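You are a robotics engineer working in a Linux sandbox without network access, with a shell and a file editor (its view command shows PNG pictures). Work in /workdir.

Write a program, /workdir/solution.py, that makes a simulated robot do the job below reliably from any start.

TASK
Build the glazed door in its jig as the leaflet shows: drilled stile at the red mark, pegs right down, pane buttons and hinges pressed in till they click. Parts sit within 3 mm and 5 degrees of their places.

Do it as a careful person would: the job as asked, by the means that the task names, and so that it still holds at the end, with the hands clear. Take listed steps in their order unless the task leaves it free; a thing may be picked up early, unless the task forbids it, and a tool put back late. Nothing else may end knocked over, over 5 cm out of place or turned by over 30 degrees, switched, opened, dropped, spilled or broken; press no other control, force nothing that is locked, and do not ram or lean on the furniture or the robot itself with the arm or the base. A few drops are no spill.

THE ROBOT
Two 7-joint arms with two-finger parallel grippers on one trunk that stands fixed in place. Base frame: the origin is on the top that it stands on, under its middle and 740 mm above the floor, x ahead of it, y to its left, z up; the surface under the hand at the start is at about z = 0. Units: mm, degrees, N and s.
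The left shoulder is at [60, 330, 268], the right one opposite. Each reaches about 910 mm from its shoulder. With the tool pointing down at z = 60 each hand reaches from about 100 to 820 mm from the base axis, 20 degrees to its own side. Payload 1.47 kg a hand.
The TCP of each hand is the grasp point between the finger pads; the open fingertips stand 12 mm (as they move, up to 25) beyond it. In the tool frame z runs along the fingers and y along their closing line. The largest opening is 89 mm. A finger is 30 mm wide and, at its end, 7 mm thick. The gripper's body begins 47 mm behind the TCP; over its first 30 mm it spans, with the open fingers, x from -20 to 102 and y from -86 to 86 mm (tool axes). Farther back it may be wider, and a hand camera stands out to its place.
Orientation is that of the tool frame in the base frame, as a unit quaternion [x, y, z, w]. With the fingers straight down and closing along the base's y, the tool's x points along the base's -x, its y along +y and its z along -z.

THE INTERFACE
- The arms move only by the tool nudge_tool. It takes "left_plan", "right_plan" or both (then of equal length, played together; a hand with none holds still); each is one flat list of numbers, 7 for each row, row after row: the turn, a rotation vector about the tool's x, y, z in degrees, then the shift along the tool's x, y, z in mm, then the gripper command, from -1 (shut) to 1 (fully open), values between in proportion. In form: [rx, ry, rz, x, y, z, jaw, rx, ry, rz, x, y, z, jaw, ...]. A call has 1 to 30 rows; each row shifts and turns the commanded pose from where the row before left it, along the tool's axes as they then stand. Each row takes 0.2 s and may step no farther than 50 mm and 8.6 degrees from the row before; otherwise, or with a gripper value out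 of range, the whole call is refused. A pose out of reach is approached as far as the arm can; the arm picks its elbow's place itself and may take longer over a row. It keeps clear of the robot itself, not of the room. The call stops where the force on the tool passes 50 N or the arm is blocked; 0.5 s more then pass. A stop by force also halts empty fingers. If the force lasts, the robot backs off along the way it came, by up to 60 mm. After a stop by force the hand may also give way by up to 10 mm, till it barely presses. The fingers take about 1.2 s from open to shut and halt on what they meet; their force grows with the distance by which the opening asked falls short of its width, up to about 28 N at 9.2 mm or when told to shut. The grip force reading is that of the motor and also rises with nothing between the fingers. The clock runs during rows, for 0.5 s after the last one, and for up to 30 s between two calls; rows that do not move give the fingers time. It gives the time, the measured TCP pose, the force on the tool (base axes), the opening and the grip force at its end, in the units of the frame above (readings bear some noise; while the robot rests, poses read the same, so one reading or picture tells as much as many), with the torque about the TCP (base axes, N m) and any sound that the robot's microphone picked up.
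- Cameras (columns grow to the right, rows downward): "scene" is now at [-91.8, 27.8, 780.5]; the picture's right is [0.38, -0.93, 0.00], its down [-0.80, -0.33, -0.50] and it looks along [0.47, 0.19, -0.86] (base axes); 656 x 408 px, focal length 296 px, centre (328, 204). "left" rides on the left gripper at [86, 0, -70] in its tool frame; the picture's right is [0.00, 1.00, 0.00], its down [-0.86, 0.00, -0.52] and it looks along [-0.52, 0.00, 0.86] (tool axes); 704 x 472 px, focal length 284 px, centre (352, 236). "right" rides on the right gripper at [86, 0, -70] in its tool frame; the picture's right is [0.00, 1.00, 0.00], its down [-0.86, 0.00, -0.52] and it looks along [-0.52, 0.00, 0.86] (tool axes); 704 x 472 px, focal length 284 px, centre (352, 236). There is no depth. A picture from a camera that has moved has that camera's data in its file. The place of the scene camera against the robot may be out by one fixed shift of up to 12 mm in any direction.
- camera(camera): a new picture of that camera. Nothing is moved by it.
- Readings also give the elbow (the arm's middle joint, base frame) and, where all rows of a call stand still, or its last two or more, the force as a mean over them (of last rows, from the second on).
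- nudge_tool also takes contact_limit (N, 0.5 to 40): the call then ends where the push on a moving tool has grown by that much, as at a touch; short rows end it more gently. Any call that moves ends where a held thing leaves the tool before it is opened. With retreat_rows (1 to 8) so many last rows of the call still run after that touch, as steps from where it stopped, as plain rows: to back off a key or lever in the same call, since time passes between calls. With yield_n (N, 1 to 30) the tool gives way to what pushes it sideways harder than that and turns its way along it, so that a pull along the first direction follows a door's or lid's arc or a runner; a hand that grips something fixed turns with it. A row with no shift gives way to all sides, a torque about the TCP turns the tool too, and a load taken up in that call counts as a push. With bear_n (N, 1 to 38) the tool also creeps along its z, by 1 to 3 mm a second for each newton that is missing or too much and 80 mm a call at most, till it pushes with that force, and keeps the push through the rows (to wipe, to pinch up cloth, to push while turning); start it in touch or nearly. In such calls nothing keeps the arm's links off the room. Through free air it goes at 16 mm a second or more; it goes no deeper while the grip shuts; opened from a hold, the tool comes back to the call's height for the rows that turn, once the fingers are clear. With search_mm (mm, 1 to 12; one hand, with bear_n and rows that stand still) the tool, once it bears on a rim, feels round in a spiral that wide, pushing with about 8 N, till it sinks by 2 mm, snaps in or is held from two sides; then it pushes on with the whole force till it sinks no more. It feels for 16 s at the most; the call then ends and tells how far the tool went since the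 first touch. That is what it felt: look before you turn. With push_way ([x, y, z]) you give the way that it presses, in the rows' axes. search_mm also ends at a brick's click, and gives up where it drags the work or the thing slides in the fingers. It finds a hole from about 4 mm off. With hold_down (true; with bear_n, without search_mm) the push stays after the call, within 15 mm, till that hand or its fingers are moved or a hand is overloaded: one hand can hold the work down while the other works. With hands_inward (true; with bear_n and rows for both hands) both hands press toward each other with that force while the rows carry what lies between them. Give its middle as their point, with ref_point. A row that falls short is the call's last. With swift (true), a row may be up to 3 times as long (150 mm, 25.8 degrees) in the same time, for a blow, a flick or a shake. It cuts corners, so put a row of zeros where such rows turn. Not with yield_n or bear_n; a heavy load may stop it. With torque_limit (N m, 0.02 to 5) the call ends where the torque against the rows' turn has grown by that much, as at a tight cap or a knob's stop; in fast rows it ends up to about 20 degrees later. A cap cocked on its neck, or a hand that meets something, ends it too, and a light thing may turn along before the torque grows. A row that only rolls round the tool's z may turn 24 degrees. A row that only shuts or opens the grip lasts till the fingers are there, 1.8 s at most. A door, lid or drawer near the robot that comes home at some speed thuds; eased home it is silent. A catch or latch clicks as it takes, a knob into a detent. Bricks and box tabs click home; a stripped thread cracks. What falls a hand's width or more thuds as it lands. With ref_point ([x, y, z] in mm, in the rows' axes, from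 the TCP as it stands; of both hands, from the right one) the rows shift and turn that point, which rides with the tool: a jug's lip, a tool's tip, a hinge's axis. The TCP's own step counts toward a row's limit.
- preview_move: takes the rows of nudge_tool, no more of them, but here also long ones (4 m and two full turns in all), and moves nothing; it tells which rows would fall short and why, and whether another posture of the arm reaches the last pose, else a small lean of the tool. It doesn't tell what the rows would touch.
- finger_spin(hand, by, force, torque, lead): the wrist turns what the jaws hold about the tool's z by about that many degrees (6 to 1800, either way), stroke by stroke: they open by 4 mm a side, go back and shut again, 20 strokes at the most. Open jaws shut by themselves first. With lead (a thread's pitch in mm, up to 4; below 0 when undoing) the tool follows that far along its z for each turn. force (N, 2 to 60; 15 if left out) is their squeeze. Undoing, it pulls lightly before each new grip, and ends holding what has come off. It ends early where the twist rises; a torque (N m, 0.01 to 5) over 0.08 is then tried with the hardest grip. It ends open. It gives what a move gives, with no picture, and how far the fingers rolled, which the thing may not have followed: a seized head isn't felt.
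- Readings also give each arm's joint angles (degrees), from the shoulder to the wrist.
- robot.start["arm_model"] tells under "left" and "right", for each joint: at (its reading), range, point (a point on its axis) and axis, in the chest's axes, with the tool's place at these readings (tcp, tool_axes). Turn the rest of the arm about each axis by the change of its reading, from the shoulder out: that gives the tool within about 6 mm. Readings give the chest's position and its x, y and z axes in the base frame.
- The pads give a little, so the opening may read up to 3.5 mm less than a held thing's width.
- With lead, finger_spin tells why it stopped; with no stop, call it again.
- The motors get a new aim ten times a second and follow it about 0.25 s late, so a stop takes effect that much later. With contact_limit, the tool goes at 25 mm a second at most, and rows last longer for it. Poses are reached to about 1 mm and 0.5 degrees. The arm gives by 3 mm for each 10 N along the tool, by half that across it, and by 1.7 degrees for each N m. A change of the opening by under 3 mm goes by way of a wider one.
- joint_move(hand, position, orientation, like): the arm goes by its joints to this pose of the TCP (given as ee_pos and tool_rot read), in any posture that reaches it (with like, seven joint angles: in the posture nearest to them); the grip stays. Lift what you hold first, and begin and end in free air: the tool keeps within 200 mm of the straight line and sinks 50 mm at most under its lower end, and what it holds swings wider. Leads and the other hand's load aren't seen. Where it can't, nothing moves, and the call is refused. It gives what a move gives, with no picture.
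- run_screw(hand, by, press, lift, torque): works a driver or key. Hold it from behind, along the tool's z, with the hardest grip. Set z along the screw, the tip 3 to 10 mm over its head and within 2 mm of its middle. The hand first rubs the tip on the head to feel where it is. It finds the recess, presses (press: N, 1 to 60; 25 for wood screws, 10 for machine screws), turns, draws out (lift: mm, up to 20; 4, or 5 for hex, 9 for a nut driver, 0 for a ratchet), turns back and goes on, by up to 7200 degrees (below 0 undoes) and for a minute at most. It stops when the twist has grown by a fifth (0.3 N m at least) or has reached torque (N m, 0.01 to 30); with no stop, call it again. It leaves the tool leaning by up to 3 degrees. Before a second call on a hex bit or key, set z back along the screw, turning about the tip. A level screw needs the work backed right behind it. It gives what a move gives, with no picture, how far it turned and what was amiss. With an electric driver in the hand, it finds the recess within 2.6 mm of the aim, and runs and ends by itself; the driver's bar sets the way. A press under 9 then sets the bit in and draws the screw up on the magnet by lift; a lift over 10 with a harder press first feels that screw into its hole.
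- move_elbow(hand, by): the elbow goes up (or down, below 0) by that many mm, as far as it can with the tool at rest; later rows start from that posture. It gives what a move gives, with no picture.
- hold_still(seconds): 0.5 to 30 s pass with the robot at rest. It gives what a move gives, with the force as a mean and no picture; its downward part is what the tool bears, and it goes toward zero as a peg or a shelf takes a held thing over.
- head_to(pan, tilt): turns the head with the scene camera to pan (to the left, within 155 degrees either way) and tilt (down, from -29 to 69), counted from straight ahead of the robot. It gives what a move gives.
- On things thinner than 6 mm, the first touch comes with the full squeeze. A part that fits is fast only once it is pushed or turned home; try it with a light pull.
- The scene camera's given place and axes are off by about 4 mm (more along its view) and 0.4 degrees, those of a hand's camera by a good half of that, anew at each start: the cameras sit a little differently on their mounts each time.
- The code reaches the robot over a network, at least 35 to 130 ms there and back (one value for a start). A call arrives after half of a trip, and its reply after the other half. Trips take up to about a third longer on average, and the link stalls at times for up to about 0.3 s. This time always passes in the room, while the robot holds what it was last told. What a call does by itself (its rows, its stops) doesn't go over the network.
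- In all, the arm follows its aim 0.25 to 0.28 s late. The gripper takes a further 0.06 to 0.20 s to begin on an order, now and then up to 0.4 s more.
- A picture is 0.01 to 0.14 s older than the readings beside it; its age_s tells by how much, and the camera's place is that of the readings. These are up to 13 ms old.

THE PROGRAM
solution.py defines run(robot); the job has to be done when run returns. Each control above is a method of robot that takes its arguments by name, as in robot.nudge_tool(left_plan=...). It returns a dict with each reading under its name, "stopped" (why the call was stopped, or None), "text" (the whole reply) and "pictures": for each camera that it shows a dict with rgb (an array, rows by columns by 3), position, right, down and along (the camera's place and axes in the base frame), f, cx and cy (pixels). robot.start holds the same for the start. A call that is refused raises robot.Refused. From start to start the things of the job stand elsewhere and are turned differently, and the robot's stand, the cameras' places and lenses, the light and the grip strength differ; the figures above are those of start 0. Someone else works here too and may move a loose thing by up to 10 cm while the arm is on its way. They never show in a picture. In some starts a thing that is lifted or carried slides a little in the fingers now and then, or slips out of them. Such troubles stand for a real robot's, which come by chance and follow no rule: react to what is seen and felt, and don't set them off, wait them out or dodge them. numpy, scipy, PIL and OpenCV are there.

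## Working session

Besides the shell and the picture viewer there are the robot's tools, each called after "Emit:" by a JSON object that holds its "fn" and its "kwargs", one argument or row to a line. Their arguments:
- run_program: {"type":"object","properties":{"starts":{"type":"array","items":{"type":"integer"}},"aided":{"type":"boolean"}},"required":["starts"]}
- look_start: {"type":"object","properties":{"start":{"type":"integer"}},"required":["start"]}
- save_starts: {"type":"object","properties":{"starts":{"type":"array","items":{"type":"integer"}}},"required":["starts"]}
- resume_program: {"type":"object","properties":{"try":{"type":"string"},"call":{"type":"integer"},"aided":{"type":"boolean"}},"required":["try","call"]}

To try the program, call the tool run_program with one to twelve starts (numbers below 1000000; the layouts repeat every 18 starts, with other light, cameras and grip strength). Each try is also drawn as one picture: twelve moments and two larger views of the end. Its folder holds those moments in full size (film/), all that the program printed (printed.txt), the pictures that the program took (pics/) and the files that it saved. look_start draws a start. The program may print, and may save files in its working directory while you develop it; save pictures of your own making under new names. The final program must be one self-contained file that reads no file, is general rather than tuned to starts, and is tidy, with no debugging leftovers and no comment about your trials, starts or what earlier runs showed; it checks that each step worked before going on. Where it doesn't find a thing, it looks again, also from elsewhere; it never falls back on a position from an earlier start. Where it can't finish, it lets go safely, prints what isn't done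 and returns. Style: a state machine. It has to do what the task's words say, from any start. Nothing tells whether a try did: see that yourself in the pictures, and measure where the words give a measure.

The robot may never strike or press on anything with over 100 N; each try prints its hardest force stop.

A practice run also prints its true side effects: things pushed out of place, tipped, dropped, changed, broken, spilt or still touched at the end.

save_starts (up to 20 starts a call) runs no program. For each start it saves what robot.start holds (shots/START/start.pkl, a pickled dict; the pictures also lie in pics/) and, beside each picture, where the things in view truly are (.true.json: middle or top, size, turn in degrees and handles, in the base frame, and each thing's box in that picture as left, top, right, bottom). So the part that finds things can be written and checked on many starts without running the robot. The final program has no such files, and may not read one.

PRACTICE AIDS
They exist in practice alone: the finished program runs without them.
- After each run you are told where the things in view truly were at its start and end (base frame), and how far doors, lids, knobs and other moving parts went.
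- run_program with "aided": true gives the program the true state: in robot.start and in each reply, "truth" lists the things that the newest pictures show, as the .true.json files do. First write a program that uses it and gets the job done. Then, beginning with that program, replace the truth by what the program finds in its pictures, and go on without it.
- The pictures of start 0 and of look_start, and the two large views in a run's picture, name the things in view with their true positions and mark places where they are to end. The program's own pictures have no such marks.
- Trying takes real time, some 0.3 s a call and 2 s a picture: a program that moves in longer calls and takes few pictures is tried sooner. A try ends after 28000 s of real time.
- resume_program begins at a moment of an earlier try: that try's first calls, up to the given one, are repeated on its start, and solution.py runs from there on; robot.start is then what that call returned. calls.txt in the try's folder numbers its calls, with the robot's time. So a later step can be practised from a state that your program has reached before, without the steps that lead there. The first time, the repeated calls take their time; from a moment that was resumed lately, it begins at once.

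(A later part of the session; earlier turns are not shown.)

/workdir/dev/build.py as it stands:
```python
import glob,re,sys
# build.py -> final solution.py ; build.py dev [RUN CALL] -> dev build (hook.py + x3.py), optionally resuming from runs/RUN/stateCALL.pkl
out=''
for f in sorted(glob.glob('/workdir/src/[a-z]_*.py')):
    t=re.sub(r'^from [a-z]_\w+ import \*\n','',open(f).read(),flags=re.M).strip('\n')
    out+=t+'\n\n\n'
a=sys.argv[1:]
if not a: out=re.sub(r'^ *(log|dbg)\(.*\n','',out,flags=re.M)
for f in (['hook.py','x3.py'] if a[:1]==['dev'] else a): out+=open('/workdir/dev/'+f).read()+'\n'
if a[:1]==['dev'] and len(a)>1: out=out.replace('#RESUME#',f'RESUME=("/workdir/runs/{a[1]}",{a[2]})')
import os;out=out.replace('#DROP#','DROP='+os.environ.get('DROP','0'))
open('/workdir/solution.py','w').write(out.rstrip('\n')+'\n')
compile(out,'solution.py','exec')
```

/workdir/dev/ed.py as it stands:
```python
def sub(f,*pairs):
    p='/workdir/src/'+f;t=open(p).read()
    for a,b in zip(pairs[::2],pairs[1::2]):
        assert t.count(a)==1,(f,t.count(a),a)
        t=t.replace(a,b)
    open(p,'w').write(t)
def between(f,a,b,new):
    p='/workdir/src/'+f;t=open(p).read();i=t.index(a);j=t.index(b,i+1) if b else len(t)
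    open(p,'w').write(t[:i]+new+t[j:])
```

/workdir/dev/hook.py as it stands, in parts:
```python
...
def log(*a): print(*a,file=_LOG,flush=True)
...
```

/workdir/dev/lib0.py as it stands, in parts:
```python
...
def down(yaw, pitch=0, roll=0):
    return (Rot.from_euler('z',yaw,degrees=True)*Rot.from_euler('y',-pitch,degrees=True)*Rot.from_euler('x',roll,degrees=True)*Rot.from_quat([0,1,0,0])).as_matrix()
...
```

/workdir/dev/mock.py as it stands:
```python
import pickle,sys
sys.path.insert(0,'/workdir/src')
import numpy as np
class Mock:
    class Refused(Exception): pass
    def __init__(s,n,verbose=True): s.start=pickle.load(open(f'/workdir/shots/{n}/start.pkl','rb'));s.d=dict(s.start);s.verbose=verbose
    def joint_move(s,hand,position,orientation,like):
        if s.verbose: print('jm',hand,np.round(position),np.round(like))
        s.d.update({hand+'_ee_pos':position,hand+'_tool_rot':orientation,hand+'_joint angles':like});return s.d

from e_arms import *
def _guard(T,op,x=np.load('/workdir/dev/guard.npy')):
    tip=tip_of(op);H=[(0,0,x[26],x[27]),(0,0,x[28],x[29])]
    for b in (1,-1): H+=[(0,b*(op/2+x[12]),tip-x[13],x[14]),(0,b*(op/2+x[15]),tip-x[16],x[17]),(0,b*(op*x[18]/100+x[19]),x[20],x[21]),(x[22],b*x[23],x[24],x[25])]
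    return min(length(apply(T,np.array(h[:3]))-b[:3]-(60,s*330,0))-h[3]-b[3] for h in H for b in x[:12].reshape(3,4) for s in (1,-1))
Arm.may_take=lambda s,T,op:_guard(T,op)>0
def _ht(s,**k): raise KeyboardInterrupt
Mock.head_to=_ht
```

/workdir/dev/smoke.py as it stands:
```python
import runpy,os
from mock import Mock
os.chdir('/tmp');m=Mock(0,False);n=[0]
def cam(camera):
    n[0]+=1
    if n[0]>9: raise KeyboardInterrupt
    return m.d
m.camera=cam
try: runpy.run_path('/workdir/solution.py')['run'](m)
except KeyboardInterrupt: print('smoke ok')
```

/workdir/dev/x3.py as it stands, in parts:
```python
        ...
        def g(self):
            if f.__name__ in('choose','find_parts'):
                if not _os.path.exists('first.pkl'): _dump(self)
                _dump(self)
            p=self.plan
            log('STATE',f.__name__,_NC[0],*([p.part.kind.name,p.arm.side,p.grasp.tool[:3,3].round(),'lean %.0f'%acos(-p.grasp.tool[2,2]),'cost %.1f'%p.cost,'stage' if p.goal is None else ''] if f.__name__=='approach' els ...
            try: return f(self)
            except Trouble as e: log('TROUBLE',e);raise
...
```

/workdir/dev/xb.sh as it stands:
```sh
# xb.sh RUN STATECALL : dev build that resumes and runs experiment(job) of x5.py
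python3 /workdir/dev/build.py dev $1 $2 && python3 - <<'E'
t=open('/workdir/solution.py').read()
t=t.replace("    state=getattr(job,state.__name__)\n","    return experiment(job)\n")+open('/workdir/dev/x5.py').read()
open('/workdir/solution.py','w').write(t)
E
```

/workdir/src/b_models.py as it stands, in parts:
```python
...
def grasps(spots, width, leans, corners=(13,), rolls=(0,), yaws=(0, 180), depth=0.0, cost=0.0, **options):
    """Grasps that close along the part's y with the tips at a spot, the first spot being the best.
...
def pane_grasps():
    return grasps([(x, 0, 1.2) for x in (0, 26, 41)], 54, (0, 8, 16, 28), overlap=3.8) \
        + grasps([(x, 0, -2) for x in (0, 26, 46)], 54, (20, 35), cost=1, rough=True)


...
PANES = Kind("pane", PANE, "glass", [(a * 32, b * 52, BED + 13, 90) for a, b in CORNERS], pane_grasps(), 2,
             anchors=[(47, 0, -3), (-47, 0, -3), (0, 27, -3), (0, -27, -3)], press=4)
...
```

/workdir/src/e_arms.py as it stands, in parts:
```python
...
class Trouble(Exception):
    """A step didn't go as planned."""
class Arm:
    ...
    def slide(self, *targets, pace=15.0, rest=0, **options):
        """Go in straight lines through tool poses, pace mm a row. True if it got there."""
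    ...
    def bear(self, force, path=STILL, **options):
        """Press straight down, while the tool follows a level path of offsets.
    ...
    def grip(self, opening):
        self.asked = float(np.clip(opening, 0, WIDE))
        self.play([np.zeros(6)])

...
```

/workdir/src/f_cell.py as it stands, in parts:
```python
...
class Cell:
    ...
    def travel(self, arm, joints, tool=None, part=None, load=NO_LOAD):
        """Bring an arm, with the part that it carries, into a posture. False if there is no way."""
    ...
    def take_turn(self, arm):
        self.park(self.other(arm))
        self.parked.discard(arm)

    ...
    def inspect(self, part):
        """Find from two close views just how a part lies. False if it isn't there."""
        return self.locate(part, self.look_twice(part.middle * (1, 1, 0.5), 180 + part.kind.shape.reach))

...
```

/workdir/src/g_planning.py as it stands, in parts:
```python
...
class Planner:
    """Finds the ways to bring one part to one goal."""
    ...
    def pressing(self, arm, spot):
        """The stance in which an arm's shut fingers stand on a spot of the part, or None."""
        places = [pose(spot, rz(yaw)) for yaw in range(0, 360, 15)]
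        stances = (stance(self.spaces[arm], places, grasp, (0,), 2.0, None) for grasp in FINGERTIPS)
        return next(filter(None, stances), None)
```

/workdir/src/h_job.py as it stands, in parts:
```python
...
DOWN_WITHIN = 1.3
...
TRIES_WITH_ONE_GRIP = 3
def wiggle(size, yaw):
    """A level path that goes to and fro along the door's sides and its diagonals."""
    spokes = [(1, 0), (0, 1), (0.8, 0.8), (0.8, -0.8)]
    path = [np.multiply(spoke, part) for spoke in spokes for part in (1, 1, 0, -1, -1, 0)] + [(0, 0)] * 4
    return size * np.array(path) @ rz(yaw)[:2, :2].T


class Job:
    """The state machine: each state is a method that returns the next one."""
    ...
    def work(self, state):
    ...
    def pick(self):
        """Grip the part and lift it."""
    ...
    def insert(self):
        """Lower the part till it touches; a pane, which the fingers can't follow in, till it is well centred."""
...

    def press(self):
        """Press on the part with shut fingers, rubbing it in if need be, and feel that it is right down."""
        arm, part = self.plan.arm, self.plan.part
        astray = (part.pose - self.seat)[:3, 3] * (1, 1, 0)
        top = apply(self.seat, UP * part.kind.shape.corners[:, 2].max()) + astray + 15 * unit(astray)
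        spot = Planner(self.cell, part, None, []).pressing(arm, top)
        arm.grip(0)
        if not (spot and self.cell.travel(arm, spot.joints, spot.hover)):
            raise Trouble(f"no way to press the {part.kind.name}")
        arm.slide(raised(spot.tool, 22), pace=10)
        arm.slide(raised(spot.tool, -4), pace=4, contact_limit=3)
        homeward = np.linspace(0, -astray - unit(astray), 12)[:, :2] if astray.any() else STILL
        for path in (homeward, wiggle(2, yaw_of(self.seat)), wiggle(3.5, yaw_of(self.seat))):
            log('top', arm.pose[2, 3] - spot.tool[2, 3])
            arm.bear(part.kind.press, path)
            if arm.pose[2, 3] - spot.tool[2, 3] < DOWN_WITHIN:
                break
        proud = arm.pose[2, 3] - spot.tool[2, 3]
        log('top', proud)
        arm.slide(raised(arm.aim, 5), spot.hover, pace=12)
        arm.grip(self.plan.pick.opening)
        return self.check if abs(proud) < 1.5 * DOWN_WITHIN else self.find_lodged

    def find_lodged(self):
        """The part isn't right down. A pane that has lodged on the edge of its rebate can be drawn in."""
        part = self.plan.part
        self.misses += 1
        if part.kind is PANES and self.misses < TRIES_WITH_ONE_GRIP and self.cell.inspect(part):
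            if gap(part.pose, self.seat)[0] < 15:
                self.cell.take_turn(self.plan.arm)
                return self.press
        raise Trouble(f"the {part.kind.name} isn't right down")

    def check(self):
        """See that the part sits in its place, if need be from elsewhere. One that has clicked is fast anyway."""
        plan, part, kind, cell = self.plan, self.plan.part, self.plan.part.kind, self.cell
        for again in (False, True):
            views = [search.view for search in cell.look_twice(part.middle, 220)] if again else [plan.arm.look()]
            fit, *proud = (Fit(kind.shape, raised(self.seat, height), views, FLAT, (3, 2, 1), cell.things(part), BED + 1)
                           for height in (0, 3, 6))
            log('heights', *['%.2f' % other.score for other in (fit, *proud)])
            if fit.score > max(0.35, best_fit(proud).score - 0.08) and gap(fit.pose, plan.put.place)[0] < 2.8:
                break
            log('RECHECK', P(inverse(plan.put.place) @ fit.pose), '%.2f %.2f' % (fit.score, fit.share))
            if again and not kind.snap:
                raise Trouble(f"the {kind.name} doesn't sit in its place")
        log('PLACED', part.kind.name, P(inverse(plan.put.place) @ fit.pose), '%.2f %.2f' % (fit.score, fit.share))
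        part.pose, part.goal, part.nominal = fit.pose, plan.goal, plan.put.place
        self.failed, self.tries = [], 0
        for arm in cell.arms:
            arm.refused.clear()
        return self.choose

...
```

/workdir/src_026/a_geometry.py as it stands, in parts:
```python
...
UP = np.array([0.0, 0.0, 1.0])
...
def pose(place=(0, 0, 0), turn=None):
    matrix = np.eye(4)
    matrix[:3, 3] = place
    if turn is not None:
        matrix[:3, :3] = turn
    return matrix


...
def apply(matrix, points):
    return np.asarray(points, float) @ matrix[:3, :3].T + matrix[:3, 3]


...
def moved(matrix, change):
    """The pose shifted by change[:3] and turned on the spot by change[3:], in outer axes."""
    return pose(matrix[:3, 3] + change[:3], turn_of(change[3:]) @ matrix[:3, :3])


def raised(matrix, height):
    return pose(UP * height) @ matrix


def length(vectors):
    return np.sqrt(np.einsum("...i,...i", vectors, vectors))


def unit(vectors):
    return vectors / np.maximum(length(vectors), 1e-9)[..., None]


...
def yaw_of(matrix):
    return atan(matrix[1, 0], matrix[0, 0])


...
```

```bash
cd /workdir && grep -n "^STATE approach.*pane" runs/029_start80/log.txt | head -1; ls runs/029_start80/state2*.pkl | xargs -n1 basename | tr '\n' ' '; cat > dev/x5.py <<'E'
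def experiment(job):
    offs=[(5,0,0),(0,6,0),(-4,-7,3),(0,-10,-4)]
    lg=Job.let_go
    def let_go(self):
        if self.plan.part.kind is PANES and self.plan.goal is not None and offs and not self.failed:
            x,y,a=offs.pop(0);arm=self.plan.arm;log('XP',x,y,a)
            arm.slide(raised(arm.aim,2),moved(arm.aim,np.array([x,y,2,0,0,a])),pace=3,rest=2)
        return lg(self)
    Job.let_go=let_go
    og=Job.open_goals
    Job.open_goals=lambda self:[g for g in og(self) if g[0] is PANES]
    job.work(job.choose)
E
s=$(grep "^STATE approach.*pane" runs/029_start80/log.txt | head -1 | awk '{print $3}'); s=$(ls runs/029_start80/state*.pkl | sed 's/.*state//; s/.pkl//' | sort -n | awk -v s=$s '$1<=s' | tail -1); echo $s; sh dev/xb.sh 029_start80 $s
```

```text
579:STATE approach 281 pane right [-0.  0. 23.] lean 0 cost 1.2 
state216.pkl state241.pkl state261.pkl state281.pkl 281
```

Emit:
{"fn": "resume_program", "kwargs": {
  "try": "029_start80",
  "call": 281
}}

```text
start 80: the program ran to its end; ended at 606 s after 113 calls; force stops 0; side effects: none; picture: runs/038_start80/film.png
truly, at the start (base frame, mm): drilled hinge stile middle [307.0, 320.0, 9.0], turned -2.0 degrees; plain stile middle [270.0, 390.0, 9.0], turned 178.0 degrees; door rail middle [328.0, 463.0, 9.0], turned 2.0 degrees; door rail middle [331.0, 571.0, 9.0], turned 171.0 degrees; long glazing bar middle [456.0, -236.0, 9.0], turned -91.0 degrees; short glazing bar middle [540.0, -211.0, 9.0], turned -128.0 degrees; corner peg middle [490.0, 257.0, 21.0], turned -90.0 degrees; frosted pane middle [241.0, -139.0, 16.0], turned -90.0 degrees; corner peg middle [490.0, 215.0, 21.0], turned -90.0 degrees; frosted pane middle [240.0, -266.0, 16.0], turned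 -87.0 degrees; corner peg middle [490.0, 173.0, 21.0], turned -90.0 degrees; frosted pane middle [329.0, -139.0, 16.0], turned -90.0 degrees; corner peg middle [490.0, 131.0, 21.0], turned -90.0 degrees; frosted pane middle [329.0, -271.0, 16.0], turned -90.0 degrees; pane button middle [490.0, 89.0, 17.0], turned -90.0 degrees; pane button middle [490.0, 47.0, 17.0], turned -90.0 degrees
truly, at the end (base frame, mm): drilled hinge stile middle [407.0, 110.0, 21.0], turned -90.0 degrees; plain stile middle [252.0, 110.0, 21.0], turned 90.0 degrees; door rail middle [330.0, 228.0, 21.0], turned 0.0 degrees; door rail middle [330.0, -7.0, 21.0], turned -180.0 degrees; long glazing bar middle [329.0, 110.0, 21.0], turned -90.0 degrees; short glazing bar middle [329.0, 110.0, 21.0], turned -180.0 degrees; corner peg middle [249.0, 230.0, 29.0], turned -56.0 degrees; frosted pane middle [362.0, 65.0, 30.0], turned -90.0 degrees; frosted pane middle [240.0, -266.0, 16.0], turned -87.0 degrees; corner peg middle [250.0, -10.0, 29.0], turned -100.0 degrees; frosted pane middle [363.0, 162.0, 27.0], turned -90.0 degrees; frosted pane middle [329.0, -271.0, 16.0], turned -90.0 degrees; pane button middle [490.0, 89.0, 17.0], turned -90.0 degrees; pane button middle [490.0, 47.0, 17.0], turned -90.0 degrees; pane button middle [490.0, 5.0, 17.0], turned -90.0 degrees; pane button middle [474.0, -63.0, 10.0], turned -150.0 degrees
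Not done: pane, pane, pane
```

```bash
cd /workdir && grep -E "^STATE (approach|find_l)|^top|^XP|TROUBLE|INSPECT|RECHECK|REFUSED|PLACED" runs/038_start80/log.txt | tr -s ' ' | awk '/^top/{printf "%.1f ",$2;next}{print}' | cut -c1-110 | head -50
```

```text
STATE approach 282 pane right [-0. 0. 23.] lean 0 cost 1.2 
XP 5 0 0
2.9 2.8 3.0 2.9 INSPECT pane [362. 162. 27.] 2.36 -> ([369.5, 163.1, 30.2], 'tilt 7 0.81 1.28')
5.2 1.2 PLACED pane [ 0.2 -0.4 0. ] r[0. 0. 0.1] 0.88 0.76
STATE approach 324 pane right [-0. 0. 23.] lean 0 cost 1.1 
XP 0 6 0
3.2 3.1 3.1 2.7 INSPECT pane [362. 58. 27.] 2.42 -> ([361.5, 65.7, 29.0], 'tilt 3 0.77 1.22')
4.3 3.8 3.8 3.7 INSPECT pane [361. 66. 29.] 3.00 -> ([361.8, 65.9, 29.1], 'tilt 3 0.80 1.25')
4.0 3.2 3.5 3.5 INSPECT pane [362. 66. 29.] 3.00 -> ([361.7, 65.0, 29.2], 'tilt 3 0.82 1.28')
```

```bash
cd /workdir && cat > /tmp/e.py <<'E'
import sys; sys.path.insert(0,'/workdir/dev')
from ed import *
between('h_job.py','    def press(self):','    def check(self):','''    def press(self):
        """Press on the part with shut fingers, drawing it in if it lies astray, and feel that it is right down."""
        arm, part, yaw = self.plan.arm, self.plan.part, yaw_of(self.seat)
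        top, home = (apply(place, UP * part.kind.shape.corners[:, 2].max()) for place in (part.pose, self.seat))
        astray = (top - home) * (1, 1, 0)
        spot = Planner(self.cell, part, None, []).pressing(arm, home + astray)
        self.cell.take_turn(arm)
        arm.grip(0)
        if not (spot and self.cell.travel(arm, spot.joints, spot.hover)):
            raise Trouble(f"no way to press the {part.kind.name}")
        arm.slide(raised(spot.tool, 22), pace=10)
        arm.slide(raised(spot.tool, -4), pace=4, contact_limit=3)
        homeward = np.linspace(0, -astray - 2.5 * unit(astray), 6 + int(length(astray)))[:, :2]
        for path in (homeward, wiggle(2, yaw), wiggle(3.5, yaw))[:1 + self.misses]:
            log('top', arm.pose[2, 3] - spot.tool[2, 3])
            arm.bear(part.kind.press, path)
            proud = arm.pose[2, 3] - spot.tool[2, 3]
            if proud < DOWN_WITHIN:
                break
        log('top', proud)
        arm.slide(raised(arm.aim, 5), spot.hover, pace=12)
        arm.grip(self.plan.pick.opening)
        return self.check if abs(proud) < 1.5 * DOWN_WITHIN else self.find_lodged

    def find_lodged(self):
        """The part isn't right down: see whether it has only lodged on the edge of its place."""
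        part = self.plan.part
        self.misses += 1
        if self.misses <= TRIES_WITH_ONE_GRIP and self.cell.inspect(part) \\
                and length(part.middle - apply(self.seat, part.kind.shape.middle)) < 15:
            return self.press
        raise Trouble(f"the {part.kind.name} isn't right down")

''')
sub('b_models.py','''        + grasps([(x, 0, -2) for x in (0, 26, 46)], 54, (20, 35), cost=1, rough=True)
''','''        + grasps([(x, 0, -2) for x in (0, 26, 46)], 54, (20, 35), cost=1, rough=True) \\
        + grasps([(44, 0, 2), (47, 0, 2.8)], 54, (0,), cost=2, rough=True)
''')
E
python3 /tmp/e.py; sed -i 's/offs=\[.*/offs=[(0,2.5,0),(0,8,0),(-4,-7,3),(-2,-3,-4)]/' dev/x5.py; sh dev/xb.sh 029_start80 281
```

```text
(no output)
```

Emit:
{"fn": "resume_program", "kwargs": {
  "try": "029_start80",
  "call": 281
}}

```text
start 80: the program ran to its end; ended at 831 s after 504 calls; force stops 0; side effects: none; picture: runs/039_start80/film.png
truly, at the start (base frame, mm): drilled hinge stile middle [307.0, 320.0, 9.0], turned -2.0 degrees; plain stile middle [270.0, 390.0, 9.0], turned 178.0 degrees; door rail middle [328.0, 463.0, 9.0], turned 2.0 degrees; door rail middle [331.0, 571.0, 9.0], turned 171.0 degrees; long glazing bar middle [456.0, -236.0, 9.0], turned -91.0 degrees; short glazing bar middle [540.0, -211.0, 9.0], turned -128.0 degrees; corner peg middle [490.0, 257.0, 21.0], turned -90.0 degrees; frosted pane middle [241.0, -139.0, 16.0], turned -90.0 degrees; corner peg middle [490.0, 215.0, 21.0], turned -90.0 degrees; frosted pane middle [240.0, -266.0, 16.0], turned -87.0 degrees; corner peg middle [490.0, 173.0, 21.0], turned -90.0 degrees; frosted pane middle [329.0, -139.0, 16.0], turned -90.0 degrees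; corner peg middle [490.0, 131.0, 21.0], turned -90.0 degrees; frosted pane middle [329.0, -271.0, 16.0], turned -90.0 degrees; pane button middle [490.0, 89.0, 17.0], turned -90.0 degrees; pane button middle [490.0, 47.0, 17.0], turned -90.0 degrees
truly, at the end (base frame, mm): drilled hinge stile middle [407.0, 110.0, 21.0], turned -90.0 degrees; plain stile middle [253.0, 110.0, 21.0], turned 90.0 degrees; door rail middle [330.0, 228.0, 21.0], turned 0.0 degrees; door rail middle [330.0, -7.0, 21.0], turned -180.0 degrees; long glazing bar middle [330.0, 110.0, 21.0], turned -90.0 degrees; short glazing bar middle [330.0, 110.0, 21.0], turned -180.0 degrees; corner peg middle [250.0, 230.0, 29.0], turned -56.0 degrees; frosted pane middle [299.0, 58.0, 27.0], turned -90.0 degrees; corner peg middle [410.0, 230.0, 29.0], turned -146.0 degrees; frosted pane middle [298.0, 162.0, 27.0], turned -90.0 degrees; corner peg middle [250.0, -10.0, 29.0], turned -100.0 degrees; frosted pane middle [362.0, 163.0, 27.0], turned -90.0 degrees; frosted pane middle [362.0, 59.0, 27.0], turned -90.0 degrees; pane button middle [490.0, 89.0, 17.0], turned -90.0 degrees; pane button middle [490.0, 47.0, 17.0], turned -90.0 degrees; pane button middle [490.0, 5.0, 17.0], turned -90.0 degrees
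```

```bash
cd /workdir && grep -E "^STATE (approach|find_l)|^top|^XP|TROUBLE|INSPECT|RECHECK|REFUSED|PLACED" runs/039_start80/log.txt | tr -s ' ' | awk '/^top/{printf "%.1f ",$2;next}{print}' | cut -c1-110 | head -50
```

```text
STATE approach 282 pane right [-0. 0. 23.] lean 0 cost 1.2 
XP 0 2.5 0
3.2 3.2 INSPECT pane [362. 162. 27.] 2.36 -> ([361.9, 165.1, 29.6], 'tilt 3 0.77 1.25')
2.9 0.1 PLACED pane [1.3 0.3 0. ] r[0. 0. 0.2] 0.88 1.00
STATE approach 320 pane right [-0. 0. 23.] lean 0 cost 1.2 
XP 0 8 0
3.1 3.1 INSPECT pane [362. 58. 27.] 2.42 -> ([362.0, 67.3, 29.6], 'tilt 3 0.76 1.20')
3.5 2.9 3.0 INSPECT pane [362. 67. 30.] 3.00 -> ([362.8, 65.1, 29.0], 'tilt 3 0.84 1.30')
3.0 2.8 2.7 2.8 INSPECT pane [363. 65. 29.] 3.00 -> ([362.0, 66.8, 29.3], 'tilt 3 0.79 1.23')
3.0 2.5 2.6 2.5 INSPECT pane [362. 67. 29.] 3.00 -> ([362.2, 67.1, 29.6], 'tilt 3 0.78 1.23')
STATE approach 616 pane right [44. -0. 24.] lean 0 cost 4.1 stage
INSPECT pane [ 480. -280. 2.] 3.00 -> ([480.6, -279.9, 2.2], 'tilt 0 0.90 1.39')
INSPECT pane [ 329. -270. 16.] 2.38 -> ([328.8, -270.7, 15.6], 'tilt 1 0.75 1.24')
STATE approach 640 pane right [ 0. -0. 23.] lean 0 cost 1.2 
0.0 0.0 PLACED pane [0.7 0.3 0. ] r[ 0. 0. -0.1] 0.89 1.00
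STATE approach 700 pane left [-0. 0. 23.] lean 0 cost 1.5 
XP -4 -7 3
4.9 5.0 INSPECT pane [298. 162. 27.] 2.44 -> ([294.4, 155.4, 31.5], 'tilt 0 0.81 1.29')
5.0 2.9 -0.1 PLACED pane [-0.7 -0. 0. ] r[0. 0. 0.1] 0.89 0.84
STATE approach 742 pane right [-0. 0. 23.] lean 0 cost 1.7 
XP -2 -3 -4
4.9 5.0 INSPECT pane [298. 58. 27.] 3.00 -> ([295.7, 54.6, 31.1], 'tilt 5 0.78 1.27')
5.2 0.0 PLACED pane [0.2 0.7 0. ] r[ 0. 0. -0.2] 0.79 0.88
```

```bash
cd /workdir && python3 dev/build.py dev && OMP_NUM_THREADS=1 python3 dev/smoke.py 2>&1 | tail -3; rm -rf src_040; cp -r src src_040
```

```text
smoke ok
```

Emit:
{"fn": "run_program", "kwargs": {
  "starts": [72,73,84,85,86,87,88,89,90,91,92,93]
}}

```text
start 72: the program ran to its end; ended at 942 s after 746 calls; force stops 0; side effects: none; picture: runs/040_start72/film.png
truly, at the start (base frame, mm): drilled hinge stile middle [296.0, 327.0, 9.0], turned -177.0 degrees; plain stile middle [363.0, 404.0, 9.0], turned 0.0 degrees; door rail middle [133.0, 468.0, 9.0], turned -180.0 degrees; door rail middle [222.0, 564.0, 9.0], turned 7.0 degrees; long glazing bar middle [505.0, -135.0, 9.0], turned -178.0 degrees; short glazing bar middle [593.0, -226.0, 9.0], turned 7.0 degrees; corner peg middle [490.0, 257.0, 21.0], turned -90.0 degrees; frosted pane middle [244.0, -144.0, 16.0], turned -94.0 degrees; corner peg middle [490.0, 215.0, 21.0], turned -90.0 degrees; frosted pane middle [241.0, -271.0, 16.0], turned -90.0 degrees; corner peg middle [490.0, 173.0, 21.0], turned -90.0 degrees; frosted pane middle [323.0, -132.0, 16.0], turned -92.0 degrees; corner peg middle [490.0, 131.0, 21.0], turned -90.0 degrees; frosted pane middle [317.0, -264.0, 16.0], turned -87.0 degrees; pane button middle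 [490.0, 89.0, 17.0], turned -90.0 degrees; pane button middle [467.0, 48.0, 10.0], turned 4.0 degrees
truly, at the end (base frame, mm): drilled hinge stile middle [407.0, 111.0, 21.0], turned -90.0 degrees; plain stile middle [253.0, 110.0, 21.0], turned 90.0 degrees; door rail middle [330.0, 227.0, 21.0], turned 0.0 degrees; door rail middle [330.0, -7.0, 21.0], turned -180.0 degrees; long glazing bar middle [330.0, 110.0, 21.0], turned -90.0 degrees; short glazing bar middle [330.0, 110.0, 21.0], turned 0.0 degrees; corner peg middle [250.0, 230.0, 29.0], turned -56.0 degrees; frosted pane middle [363.0, 58.0, 27.0], turned -90.0 degrees; corner peg middle [410.0, 230.0, 29.0], turned -57.0 degrees; frosted pane middle [298.0, 57.0, 27.0], turned -90.0 degrees; corner peg middle [250.0, -10.0, 29.0], turned -101.0 degrees; frosted pane middle [362.0, 163.0, 27.0], turned -90.0 degrees; corner peg middle [410.0, -10.0, 29.0], turned -101.0 degrees; frosted pane middle [299.0, 162.0, 27.0], turned -90.0 degrees; pane button middle [362.0, 217.0, 33.0], turned -43.0 degrees; pane button middle [298.0, 217.0, 33.0], turned 4.0 degrees

start 73: the program ran to its end; ended at 905 s after 972 calls; force stops 0; side effects: none; picture: runs/040_start73/film.png
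truly, at the start (base frame, mm): drilled hinge stile middle [272.0, 266.0, 9.0], turned 0.0 degrees; plain stile middle [293.0, 344.0, 9.0], turned -1.0 degrees; door rail middle [159.0, 442.0, 9.0], turned -9.0 degrees; door rail middle [433.0, 632.0, 9.0], turned -174.0 degrees; long glazing bar middle [347.0, -231.0, 9.0], turned -85.0 degrees; short glazing bar middle [471.0, -236.0, 9.0], turned 34.0 degrees; corner peg middle [440.0, 207.0, 21.0], turned -90.0 degrees; frosted pane middle [191.0, -189.0, 16.0], turned -90.0 degrees; corner peg middle [440.0, 165.0, 21.0], turned -90.0 degrees; frosted pane middle [189.0, -321.0, 16.0], turned -87.0 degrees; corner peg middle [440.0, 123.0, 21.0], turned -90.0 degrees; frosted pane middle [274.0, -193.0, 16.0], turned -87.0 degrees; corner peg middle [440.0, 81.0, 21.0], turned -90.0 degrees; frosted pane middle [264.0, -326.0, 16.0], turned -89.0 degrees; pane button middle [440.0, 39.0, 17.0], turned -90.0 degrees; pane button middle [440.0, -3.0, 17.0], turned -90.0 degrees
truly, at the end (base frame, mm): drilled hinge stile middle [357.0, 60.0, 21.0], turned -90.0 degrees; plain stile middle [203.0, 60.0, 21.0], turned 90.0 degrees; door rail middle [280.0, 177.0, 21.0], turned 0.0 degrees; door rail middle [280.0, -57.0, 21.0], turned -180.0 degrees; long glazing bar middle [280.0, 60.0, 21.0], turned -90.0 degrees; short glazing bar middle [280.0, 60.0, 21.0], turned -180.0 degrees; corner peg middle [200.0, 180.0, 29.0], turned -101.0 degrees; frosted pane middle [312.0, 7.0, 27.0], turned -90.0 degrees; corner peg middle [360.0, 180.0, 29.0], turned -124.0 degrees; frosted pane middle [249.0, 8.0, 27.0], turned 90.0 degrees; corner peg middle [200.0, -60.0, 29.0], turned -101.0 degrees; frosted pane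 middle [313.0, 112.0, 27.0], turned -90.0 degrees; corner peg middle [360.0, -60.0, 29.0], turned -101.0 degrees; frosted pane middle [249.0, 111.0, 27.0], turned -90.0 degrees; pane button middle [312.0, 167.0, 33.0], turned -75.0 degrees; pane button middle [248.0, 167.0, 33.0], turned -91.0 degrees

start 84: the program ran to its end; ended at 673 s after 580 calls; force stops 0; side effects: none; picture: runs/040_start84/film.png
truly, at the start (base frame, mm): drilled hinge stile middle [186.0, 224.0, 9.0], turned -177.0 degrees; plain stile middle [355.0, 296.0, 9.0], turned 0.0 degrees; door rail middle [592.0, 358.0, 9.0], turned 66.0 degrees; door rail middle [261.0, 440.0, 9.0], turned -21.0 degrees; long glazing bar middle [517.0, -249.0, 9.0], turned 8.0 degrees; short glazing bar middle [500.0, -388.0, 9.0], turned -120.0 degrees; corner peg middle [490.0, 157.0, 21.0], turned -90.0 degrees; frosted pane middle [246.0, -236.0, 16.0], turned -90.0 degrees; corner peg middle [490.0, 115.0, 21.0], turned -90.0 degrees; frosted pane middle [245.0, -379.0, 16.0], turned -88.0 degrees; corner peg middle [490.0, 73.0, 21.0], turned -90.0 degrees; frosted pane middle [332.0, -232.0, 16.0], turned -88.0 degrees; corner peg middle [490.0, 31.0, 21.0], turned -90.0 degrees; frosted pane middle [329.0, -371.0, 16.0], turned -90.0 degrees; pane button middle [490.0, -11.0, 17.0], turned -90.0 degrees; pane button middle [490.0, -53.0, 17.0], turned -90.0 degrees
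truly, at the end (base frame, mm): drilled hinge stile middle [407.0, 10.0, 21.0], turned -90.0 degrees; plain stile middle [253.0, 11.0, 21.0], turned 90.0 degrees; door rail middle [330.0, -107.0, 21.0], turned 180.0 degrees; door rail middle [330.0, 128.0, 21.0], turned 0.0 degrees; long glazing bar middle [331.0, 10.0, 21.0], turned -90.0 degrees; short glazing bar middle [331.0, 11.0, 21.0], turned 0.0 degrees; corner peg middle [250.0, 130.0, 29.0], turned -82.0 degrees; frosted pane middle [362.0, -43.0, 27.0], turned -90.0 degrees; frosted pane middle [297.0, -42.0, 27.0], turned -90.0 degrees; corner peg middle [250.0, -110.0, 29.0], turned -91.0 degrees; frosted pane middle [363.0, 62.0, 27.0], turned -90.0 degrees; corner peg middle [410.0, -110.0, 29.0], turned -100.0 degrees; frosted pane middle [298.0, 63.0, 27.0], turned 90.0 degrees; pane button middle [490.0, -11.0, 17.0], turned -90.0 degrees; pane button middle [490.0, -53.0, 17.0], turned -90.0 degrees; pane button middle [466.0, -111.0, 10.0], turned 117.0 degrees
Not done: pane, pane button, pane button

start 85: the program ran to its end; ended at 890 s after 666 calls; force stops 0; side effects: none; picture: runs/040_start85/film.png
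truly, at the start (base frame, mm): drilled hinge stile middle [337.0, 119.0, 9.0], turned -2.0 degrees; plain stile middle [346.0, 196.0, 9.0], turned -3.0 degrees; door rail middle [331.0, 271.0, 9.0], turned -1.0 degrees; door rail middle [253.0, 377.0, 9.0], turned -1.0 degrees; long glazing bar middle [416.0, -388.0, 9.0], turned -90.0 degrees; short glazing bar middle [101.0, -166.0, 9.0], turned -53.0 degrees; corner peg middle [490.0, 57.0, 21.0], turned -90.0 degrees; frosted pane middle [257.0, -338.0, 16.0], turned -93.0 degrees; corner peg middle [490.0, 15.0, 21.0], turned -90.0 degrees; frosted pane middle [237.0, -470.0, 16.0], turned -92.0 degrees; corner peg middle [490.0, -27.0, 21.0], turned -90.0 degrees; frosted pane middle [329.0, -339.0, 16.0], turned -90.0 degrees; corner peg middle [490.0, -69.0, 21.0], turned -90.0 degrees; frosted pane middle [329.0, -475.0, 16.0], turned -85.0 degrees; pane button middle [490.0, -111.0, 17.0], turned -90.0 degrees; pane button middle [490.0, -153.0, 17.0], turned -90.0 degrees
truly, at the end (base frame, mm): drilled hinge stile middle [408.0, -89.0, 21.0], turned -90.0 degrees; plain stile middle [253.0, -90.0, 21.0], turned 90.0 degrees; door rail middle [330.0, 27.0, 21.0], turned 0.0 degrees; door rail middle [330.0, -207.0, 21.0], turned -180.0 degrees; long glazing bar middle [330.0, -90.0, 21.0], turned -90.0 degrees; short glazing bar middle [330.0, -90.0, 21.0], turned 0.0 degrees; corner peg middle [250.0, 30.0, 29.0], turned -79.0 degrees; frosted pane middle [363.0, -142.0, 27.0], turned -90.0 degrees; corner peg middle [410.0, 31.0, 29.0], turned -80.0 degrees; frosted pane middle [299.0, -38.0, 27.0], turned -90.0 degrees; corner peg middle [250.0, -210.0, 29.0], turned -101.0 degrees; frosted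 pane middle [363.0, -37.0, 27.0], turned 90.0 degrees; corner peg middle [410.0, -210.0, 29.0], turned -101.0 degrees; frosted pane middle [299.0, -142.0, 27.0], turned -90.0 degrees; pane button middle [362.0, 17.0, 33.0], turned -44.0 degrees; pane button middle [298.0, 17.0, 33.0], turned 61.0 degrees

start 86: the program ran to its end; ended at 780 s after 593 calls; force stops 0; side effects: none; picture: runs/040_start86/film.png
truly, at the start (base frame, mm): drilled hinge stile middle [366.0, -77.0, 9.0], turned -3.0 degrees; plain stile middle [406.0, -6.0, 9.0], turned -1.0 degrees; door rail middle [305.0, 69.0, 9.0], turned -4.0 degrees; door rail middle [236.0, 178.0, 9.0], turned 164.0 degrees; long glazing bar middle [135.0, -632.0, 9.0], turned 92.0 degrees; short glazing bar middle [450.0, -651.0, 9.0], turned -44.0 degrees; corner peg middle [490.0, -143.0, 21.0], turned -90.0 degrees; frosted pane middle [239.0, -539.0, 16.0], turned -93.0 degrees; corner peg middle [490.0, -185.0, 21.0], turned -90.0 degrees; frosted pane middle [241.0, -671.0, 16.0], turned -90.0 degrees; corner peg middle [490.0, -227.0, 21.0], turned -90.0 degrees; frosted pane middle [330.0, -535.0, 16.0], turned -88.0 degrees; corner peg middle [490.0, -269.0, 21.0], turned -90.0 degrees; frosted pane middle [328.0, -668.0, 16.0], turned -94.0 degrees; pane button middle [490.0, -311.0, 17.0], turned -90.0 degrees; pane button middle [490.0, -353.0, 17.0], turned -90.0 degrees
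truly, at the end (base frame, mm): drilled hinge stile middle [408.0, -290.0, 21.0], turned -90.0 degrees; plain stile middle [253.0, -289.0, 21.0], turned 90.0 degrees; door rail middle [330.0, -173.0, 21.0], turned 0.0 degrees; door rail middle [330.0, -407.0, 21.0], turned 180.0 degrees; long glazing bar middle [330.0, -290.0, 21.0], turned -90.0 degrees; short glazing bar middle [330.0, -289.0, 21.0], turned 0.0 degrees; corner peg middle [250.0, -170.0, 29.0], turned -79.0 degrees; frosted pane middle [363.0, -342.0, 27.0], turned -90.0 degrees; corner peg middle [410.0, -170.0, 29.0], turned -101.0 degrees; frosted pane middle [298.0, -341.0, 27.0], turned -90.0 degrees; corner peg middle [250.0, -409.0, 29.0], turned -171.0 degrees; frosted pane middle [363.0, -237.0, 27.0], turned -90.0 degrees; frosted pane middle [299.0, -237.0, 27.0], turned -90.0 degrees; pane button middle [362.0, -183.0, 33.0], turned -44.0 degrees; pane button middle [298.0, -183.0, 33.0], turned -29.0 degrees; pane button middle [362.0, -397.0, 33.0], turned -75.0 degrees

start 87: the program ran to its end; ended at 166 s after 115 calls; force stops 0; side effects: none; picture: runs/040_start87/film.png
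truly, at the start (base frame, mm): drilled hinge stile middle [271.0, 264.0, 9.0], turned 3.0 degrees; plain stile middle [265.0, 337.0, 9.0], turned 1.0 degrees; door rail middle [298.0, 415.0, 9.0], turned 5.0 degrees; door rail middle [290.0, 571.0, 9.0], turned -40.0 degrees; long glazing bar middle [360.0, -229.0, 9.0], turned -91.0 degrees; short glazing bar middle [497.0, -224.0, 9.0], turned 136.0 degrees; corner peg middle [440.0, 207.0, 21.0], turned -90.0 degrees; frosted pane middle [198.0, -184.0, 16.0], turned -87.0 degrees; corner peg middle [440.0, 165.0, 21.0], turned -90.0 degrees; frosted pane middle [191.0, -321.0, 16.0], turned -90.0 degrees; corner peg middle [440.0, 123.0, 21.0], turned -90.0 degrees; frosted pane middle [279.0, -189.0, 16.0], turned -90.0 degrees; corner peg middle [440.0, 81.0, 21.0], turned -90.0 degrees; frosted pane middle [269.0, -323.0, 16.0], turned -93.0 degrees; pane button middle [440.0, 39.0, 17.0], turned -90.0 degrees; pane button middle [440.0, -3.0, 17.0], turned -90.0 degrees
truly, at the end (base frame, mm): drilled hinge stile middle [215.0, 263.0, 9.0], turned 2.0 degrees; plain stile middle [265.0, 337.0, 9.0], turned 1.0 degrees; door rail middle [298.0, 415.0, 9.0], turned 5.0 degrees; door rail middle [290.0, 571.0, 9.0], turned -40.0 degrees; long glazing bar middle [360.0, -229.0, 9.0], turned -91.0 degrees; short glazing bar middle [497.0, -224.0, 9.0], turned 136.0 degrees; frosted pane middle [198.0, -184.0, 16.0], turned -87.0 degrees; frosted pane middle [191.0, -321.0, 16.0], turned -90.0 degrees; frosted pane middle [279.0, -189.0, 16.0], turned -90.0 degrees; frosted pane middle [269.0, -323.0, 16.0], turned -93.0 degrees; pane button middle [440.0, 39.0, 17.0], turned -90.0 degrees; pane button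 middle [440.0, -3.0, 17.0], turned -90.0 degrees; pane button middle [440.0, -45.0, 17.0], turned -90.0 degrees; pane button middle [440.0, -87.0, 17.0], turned -90.0 degrees; cup hinge middle [553.0, 389.0, 31.0], turned -25.0 degrees; cup hinge middle [522.0, 490.0, 31.0], turned -34.0 degrees
Not done: drilled stile, plain stile, ra

start 88: the program ran to its end; ended at 792 s after 735 calls; force stops 0; side effects: none; picture: runs/040_start88/film.png
truly, at the start (base frame, mm): drilled hinge stile middle [329.0, 225.0, 9.0], turned 0.0 degrees; plain stile middle [404.0, 298.0, 9.0], turned 1.0 degrees; door rail middle [250.0, 376.0, 9.0], turned -5.0 degrees; door rail middle [221.0, 478.0, 9.0], turned 15.0 degrees; long glazing bar middle [397.0, -262.0, 9.0], turned -91.0 degrees; short glazing bar middle [545.0, -289.0, 9.0], turned 146.0 degrees; corner peg middle [490.0, 157.0, 21.0], turned -90.0 degrees; frosted pane middle [241.0, -239.0, 16.0], turned -90.0 degrees; corner peg middle [490.0, 115.0, 21.0], turned -90.0 degrees; frosted pane middle [241.0, -371.0, 16.0], turned -90.0 degrees; corner peg middle [490.0, 73.0, 21.0], turned -90.0 degrees; frosted pane middle [325.0, -242.0, 16.0], turned -87.0 degrees; corner peg middle [490.0, 31.0, 21.0], turned -90.0 degrees; frosted pane middle [332.0, -377.0, 16.0], turned -86.0 degrees; pane button middle [490.0, -11.0, 17.0], turned -90.0 degrees; pane button middle [490.0, -53.0, 17.0], turned -90.0 degrees
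truly, at the end (base frame, mm): drilled hinge stile middle [407.0, 10.0, 21.0], turned -90.0 degrees; plain stile middle [253.0, 10.0, 21.0], turned 90.0 degrees; door rail middle [330.0, 127.0, 21.0], turned 0.0 degrees; door rail middle [330.0, -107.0, 21.0], turned 180.0 degrees; long glazing bar middle [330.0, 10.0, 21.0], turned -90.0 degrees; short glazing bar middle [330.0, 10.0, 21.0], turned -180.0 degrees; corner peg middle [250.0, 130.0, 29.0], turned -78.0 degrees; frosted pane middle [362.0, -43.0, 27.0], turned -90.0 degrees; corner peg middle [410.0, 130.0, 29.0], turned -79.0 degrees; frosted pane middle [298.0, 61.0, 27.0], turned -90.0 degrees; corner peg middle [250.0, -110.0, 29.0], turned -101.0 degrees; frosted pane middle [362.0, 62.0, 27.0], turned -90.0 degrees; corner peg middle [410.0, -110.0, 29.0], turned -101.0 degrees; frosted pane middle [298.0, -42.0, 27.0], turned -90.0 degrees; pane button middle [362.0, 117.0, 33.0], turned -59.0 degrees; pane button middle [298.0, 117.0, 33.0], turned -30.0 degrees

start 89: the program ran to its end; ended at 861 s after 666 calls; force stops 0; side effects: none; picture: runs/040_start89/film.png
truly, at the start (base frame, mm): drilled hinge stile middle [269.0, 275.0, 9.0], turned -3.0 degrees; plain stile middle [309.0, 354.0, 9.0], turned -2.0 degrees; door rail middle [265.0, 422.0, 9.0], turned 0.0 degrees; door rail middle [321.0, 600.0, 9.0], turned -128.0 degrees; long glazing bar middle [442.0, -271.0, 9.0], turned -111.0 degrees; short glazing bar middle [97.0, -59.0, 9.0], turned 111.0 degrees; corner peg middle [440.0, 207.0, 21.0], turned -90.0 degrees; frosted pane middle [195.0, -195.0, 16.0], turned -88.0 degrees; corner peg middle [440.0, 165.0, 21.0], turned -90.0 degrees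; frosted pane middle [191.0, -321.0, 16.0], turned -90.0 degrees; corner peg middle [440.0, 123.0, 21.0], turned -90.0 degrees; frosted pane middle [272.0, -185.0, 16.0], turned -94.0 degrees; corner peg middle [440.0, 81.0, 21.0], turned -90.0 degrees; frosted pane middle [278.0, -300.0, 15.0], turned -83.0 degrees; pane button middle [440.0, 39.0, 17.0], turned -90.0 degrees; pane button middle [440.0, -3.0, 17.0], turned -90.0 degrees
truly, at the end (base frame, mm): drilled hinge stile middle [357.0, 60.0, 21.0], turned -90.0 degrees; plain stile middle [203.0, 60.0, 21.0], turned 90.0 degrees; door rail middle [280.0, 177.0, 21.0], turned 0.0 degrees; door rail middle [280.0, -57.0, 21.0], turned -180.0 degrees; long glazing bar middle [280.0, 60.0, 21.0], turned -90.0 degrees; short glazing bar middle [280.0, 60.0, 21.0], turned -180.0 degrees; corner peg middle [200.0, 180.0, 29.0], turned -101.0 degrees; frosted pane middle [313.0, 7.0, 27.0], turned -90.0 degrees; corner peg middle [360.0, 180.0, 29.0], turned -124.0 degrees; frosted pane middle [248.0, 7.0, 27.0], turned 90.0 degrees; corner peg middle [200.0, -60.0, 29.0], turned -101.0 degrees; frosted pane middle [312.0, 111.0, 27.0], turned -90.0 degrees; corner peg middle [360.0, -60.0, 29.0], turned -101.0 degrees; frosted pane middle [249.0, 111.0, 27.0], turned -90.0 degrees; pane button middle [312.0, 167.0, 33.0], turned -45.0 degrees; pane button middle [248.0, 167.0, 33.0], turned -75.0 degrees

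start 90: the program ran to its end; ended at 882 s after 763 calls; force stops 0; side effects: none; picture: runs/040_start90/film.png
truly, at the start (base frame, mm): drilled hinge stile middle [296.0, 327.0, 9.0], turned -177.0 degrees; plain stile middle [363.0, 404.0, 9.0], turned 0.0 degrees; door rail middle [133.0, 468.0, 9.0], turned -180.0 degrees; door rail middle [222.0, 564.0, 9.0], turned 7.0 degrees; long glazing bar middle [505.0, -135.0, 9.0], turned -178.0 degrees; short glazing bar middle [593.0, -226.0, 9.0], turned 7.0 degrees; corner peg middle [490.0, 257.0, 21.0], turned -90.0 degrees; frosted pane middle [244.0, -144.0, 16.0], turned -94.0 degrees; corner peg middle [490.0, 215.0, 21.0], turned -90.0 degrees; frosted pane middle [241.0, -271.0, 16.0], turned -90.0 degrees; corner peg middle [490.0, 173.0, 21.0], turned -90.0 degrees; frosted pane middle [323.0, -132.0, 16.0], turned -92.0 degrees; corner peg middle [490.0, 131.0, 21.0], turned -90.0 degrees; frosted pane middle [317.0, -264.0, 16.0], turned -87.0 degrees; pane button middle [490.0, 89.0, 17.0], turned -90.0 degrees; pane button middle [467.0, 48.0, 10.0], turned 4.0 degrees
truly, at the end (base frame, mm): drilled hinge stile middle [407.0, 110.0, 21.0], turned -90.0 degrees; plain stile middle [253.0, 110.0, 21.0], turned 90.0 degrees; door rail middle [330.0, 227.0, 21.0], turned 0.0 degrees; door rail middle [330.0, -7.0, 21.0], turned 180.0 degrees; long glazing bar middle [330.0, 110.0, 21.0], turned 90.0 degrees; short glazing bar middle [330.0, 110.0, 21.0], turned 0.0 degrees; corner peg middle [250.0, 230.0, 29.0], turned -55.0 degrees; frosted pane middle [363.0, 57.0, 27.0], turned -90.0 degrees; corner peg middle [410.0, 230.0, 29.0], turned -56.0 degrees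; frosted pane middle [298.0, 58.0, 27.0], turned -90.0 degrees; corner peg middle [250.0, -10.0, 29.0], turned -100.0 degrees; frosted pane middle [362.0, 163.0, 27.0], turned -90.0 degrees; corner peg middle [410.0, -10.0, 29.0], turned -79.0 degrees; frosted pane middle [299.0, 162.0, 27.0], turned -89.0 degrees; pane button middle [362.0, 217.0, 33.0], turned -45.0 degrees; pane button middle [298.0, 217.0, 33.0], turned 4.0 degrees

start 91: the program ran to its end; ended at 541 s after 447 calls; force stops 0; side effects: none; picture: runs/040_start91/film.png
truly, at the start (base frame, mm): drilled hinge stile middle [272.0, 266.0, 9.0], turned 0.0 degrees; plain stile middle [293.0, 344.0, 9.0], turned -1.0 degrees; door rail middle [158.0, 442.0, 9.0], turned -9.0 degrees; door rail middle [433.0, 632.0, 9.0], turned -174.0 degrees; long glazing bar middle [347.0, -231.0, 9.0], turned -84.0 degrees; short glazing bar middle [471.0, -236.0, 9.0], turned 34.0 degrees; corner peg middle [440.0, 207.0, 21.0], turned -90.0 degrees; frosted pane middle [191.0, -189.0, 16.0], turned -90.0 degrees; corner peg middle [440.0, 165.0, 21.0], turned -90.0 degrees; frosted pane middle [189.0, -320.0, 16.0], turned -87.0 degrees; corner peg middle [440.0, 123.0, 21.0], turned -90.0 degrees; frosted pane middle [275.0, -193.0, 16.0], turned -87.0 degrees; corner peg middle [440.0, 81.0, 21.0], turned -90.0 degrees; frosted pane middle [264.0, -326.0, 16.0], turned -89.0 degrees; pane button middle [440.0, 39.0, 17.0], turned -90.0 degrees; pane button middle [440.0, -3.0, 17.0], turned -90.0 degrees
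truly, at the end (base frame, mm): drilled hinge stile middle [357.0, 60.0, 21.0], turned -90.0 degrees; plain stile middle [202.0, 60.0, 21.0], turned 90.0 degrees; door rail middle [280.0, 177.0, 21.0], turned 0.0 degrees; door rail middle [280.0, -57.0, 21.0], turned -180.0 degrees; long glazing bar middle [280.0, 60.0, 21.0], turned -90.0 degrees; short glazing bar middle [280.0, 60.0, 21.0], turned 180.0 degrees; corner peg middle [200.0, 180.0, 29.0], turned -101.0 degrees; frosted pane middle [191.0, -189.0, 16.0], turned -90.0 degrees; corner peg middle [360.0, 180.0, 29.0], turned -145.0 degrees; frosted pane middle [189.0, -320.0, 16.0], turned -87.0 degrees; corner peg middle [200.0, -60.0, 29.0], turned -108.0 degrees; frosted pane middle [305.0, 112.0, 30.0], turned -90.0 degrees; corner peg middle [360.0, -60.0, 29.0], turned -101.0 degrees; frosted pane middle [264.0, -326.0, 16.0], turned -89.0 degrees; pane button middle [440.0, 39.0, 17.0], turned -90.0 degrees; pane button middle [440.0, -3.0, 17.0], turned -90.0 degrees
Not done: pane, pane, pane, pane, pane b

start 92: the program ran to its end; ended at 801 s after 736 calls; force stops 0; side effects: none; picture: runs/040_start92/film.png
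truly, at the start (base frame, mm): drilled hinge stile middle [274.0, 267.0, 9.0], turned 0.0 degrees; plain stile middle [323.0, 337.0, 9.0], turned 0.0 degrees; door rail middle [251.0, 411.0, 9.0], turned 5.0 degrees; door rail middle [306.0, 580.0, 9.0], turned 120.0 degrees; long glazing bar middle [351.0, -245.0, 9.0], turned -92.0 degrees; short glazing bar middle [402.0, -209.0, 9.0], turned -94.0 degrees; corner peg middle [440.0, 207.0, 21.0], turned -90.0 degrees; frosted pane middle [193.0, -183.0, 16.0], turned -95.0 degrees; corner peg middle [440.0, 165.0, 21.0], turned -90.0 degrees; frosted pane middle [204.0, -314.0, 16.0], turned -83.0 degrees; corner peg middle [440.0, 123.0, 21.0], turned -90.0 degrees; frosted pane middle [280.0, -184.0, 16.0], turned -93.0 degrees; corner peg middle [440.0, 81.0, 21.0], turned -90.0 degrees; frosted pane middle [280.0, -329.0, 16.0], turned -91.0 degrees; pane button middle [440.0, 39.0, 17.0], turned -90.0 degrees; pane button middle [440.0, -3.0, 17.0], turned -90.0 degrees
truly, at the end (base frame, mm): drilled hinge stile middle [357.0, 60.0, 21.0], turned -90.0 degrees; plain stile middle [203.0, 60.0, 21.0], turned 90.0 degrees; door rail middle [280.0, 177.0, 21.0], turned 0.0 degrees; door rail middle [280.0, -57.0, 21.0], turned -180.0 degrees; long glazing bar middle [280.0, 60.0, 21.0], turned -90.0 degrees; short glazing bar middle [280.0, 60.0, 21.0], turned 0.0 degrees; corner peg middle [200.0, 180.0, 29.0], turned -101.0 degrees; frosted pane middle [313.0, 8.0, 27.0], turned -90.0 degrees; corner peg middle [360.0, 180.0, 29.0], turned -79.0 degrees; frosted pane middle [248.0, 112.0, 27.0], turned 90.0 degrees; corner peg middle [200.0, -60.0, 29.0], turned -101.0 degrees; frosted pane middle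 [312.0, 112.0, 27.0], turned -90.0 degrees; corner peg middle [360.0, -60.0, 29.0], turned -101.0 degrees; frosted pane middle [249.0, 7.0, 27.0], turned -90.0 degrees; pane button middle [312.0, 167.0, 33.0], turned -45.0 degrees; pane button middle [248.0, 167.0, 33.0], turned -91.0 degrees

start 93: the program ran to its end; ended at 1187 s after 1701 calls; force stops 0; side effects: none; picture: runs/040_start93/film.png
truly, at the start (base frame, mm): drilled hinge stile middle [254.0, 262.0, 9.0], turned 3.0 degrees; plain stile middle [292.0, 351.0, 9.0], turned -2.0 degrees; door rail middle [240.0, 422.0, 9.0], turned -1.0 degrees; long glazing bar middle [358.0, -267.0, 9.0], turned -92.0 degrees; short glazing bar middle [517.0, -288.0, 9.0], turned -120.0 degrees; corner peg middle [440.0, 207.0, 21.0], turned -90.0 degrees; frosted pane middle [205.0, -181.0, 16.0], turned -90.0 degrees; corner peg middle [440.0, 165.0, 21.0], turned -90.0 degrees; frosted pane middle [207.0, -324.0, 16.0], turned -90.0 degrees; corner peg middle [440.0, 123.0, 21.0], turned -90.0 degrees; frosted pane middle [279.0, -189.0, 16.0], turned -90.0 degrees; corner peg middle [440.0, 81.0, 21.0], turned -90.0 degrees; frosted pane middle [282.0, -327.0, 16.0], turned -89.0 degrees; pane button middle [440.0, 39.0, 17.0], turned -90.0 degrees; pane button middle [414.0, -14.0, 10.0], turned 24.0 degrees; pane button middle [408.0, -54.0, 10.0], turned -119.0 degrees
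truly, at the end (base frame, mm): drilled hinge stile middle [357.0, 61.0, 21.0], turned -90.0 degrees; plain stile middle [203.0, 60.0, 21.0], turned 90.0 degrees; door rail middle [280.0, 177.0, 21.0], turned 0.0 degrees; door rail middle [280.0, -57.0, 21.0], turned -180.0 degrees; long glazing bar middle [280.0, 60.0, 21.0], turned -90.0 degrees; short glazing bar middle [280.0, 60.0, 21.0], turned 0.0 degrees; corner peg middle [200.0, 180.0, 29.0], turned -102.0 degrees; frosted pane middle [313.0, 7.0, 27.0], turned -90.0 degrees; corner peg middle [360.0, 180.0, 29.0], turned -125.0 degrees; frosted pane middle [248.0, 112.0, 27.0], turned 90.0 degrees; corner peg middle [200.0, -60.0, 29.0], turned -101.0 degrees; frosted pane middle [312.0, 113.0, 27.0], turned -89.0 degrees; corner peg middle [360.0, -60.0, 29.0], turned -101.0 degrees; frosted pane middle [249.0, 8.0, 27.0], turned -90.0 degrees; pane button middle [312.0, 167.0, 33.0], turned -45.0 degrees; pane button middle [248.0, -47.0, 33.0], turned 118.0 degrees
```

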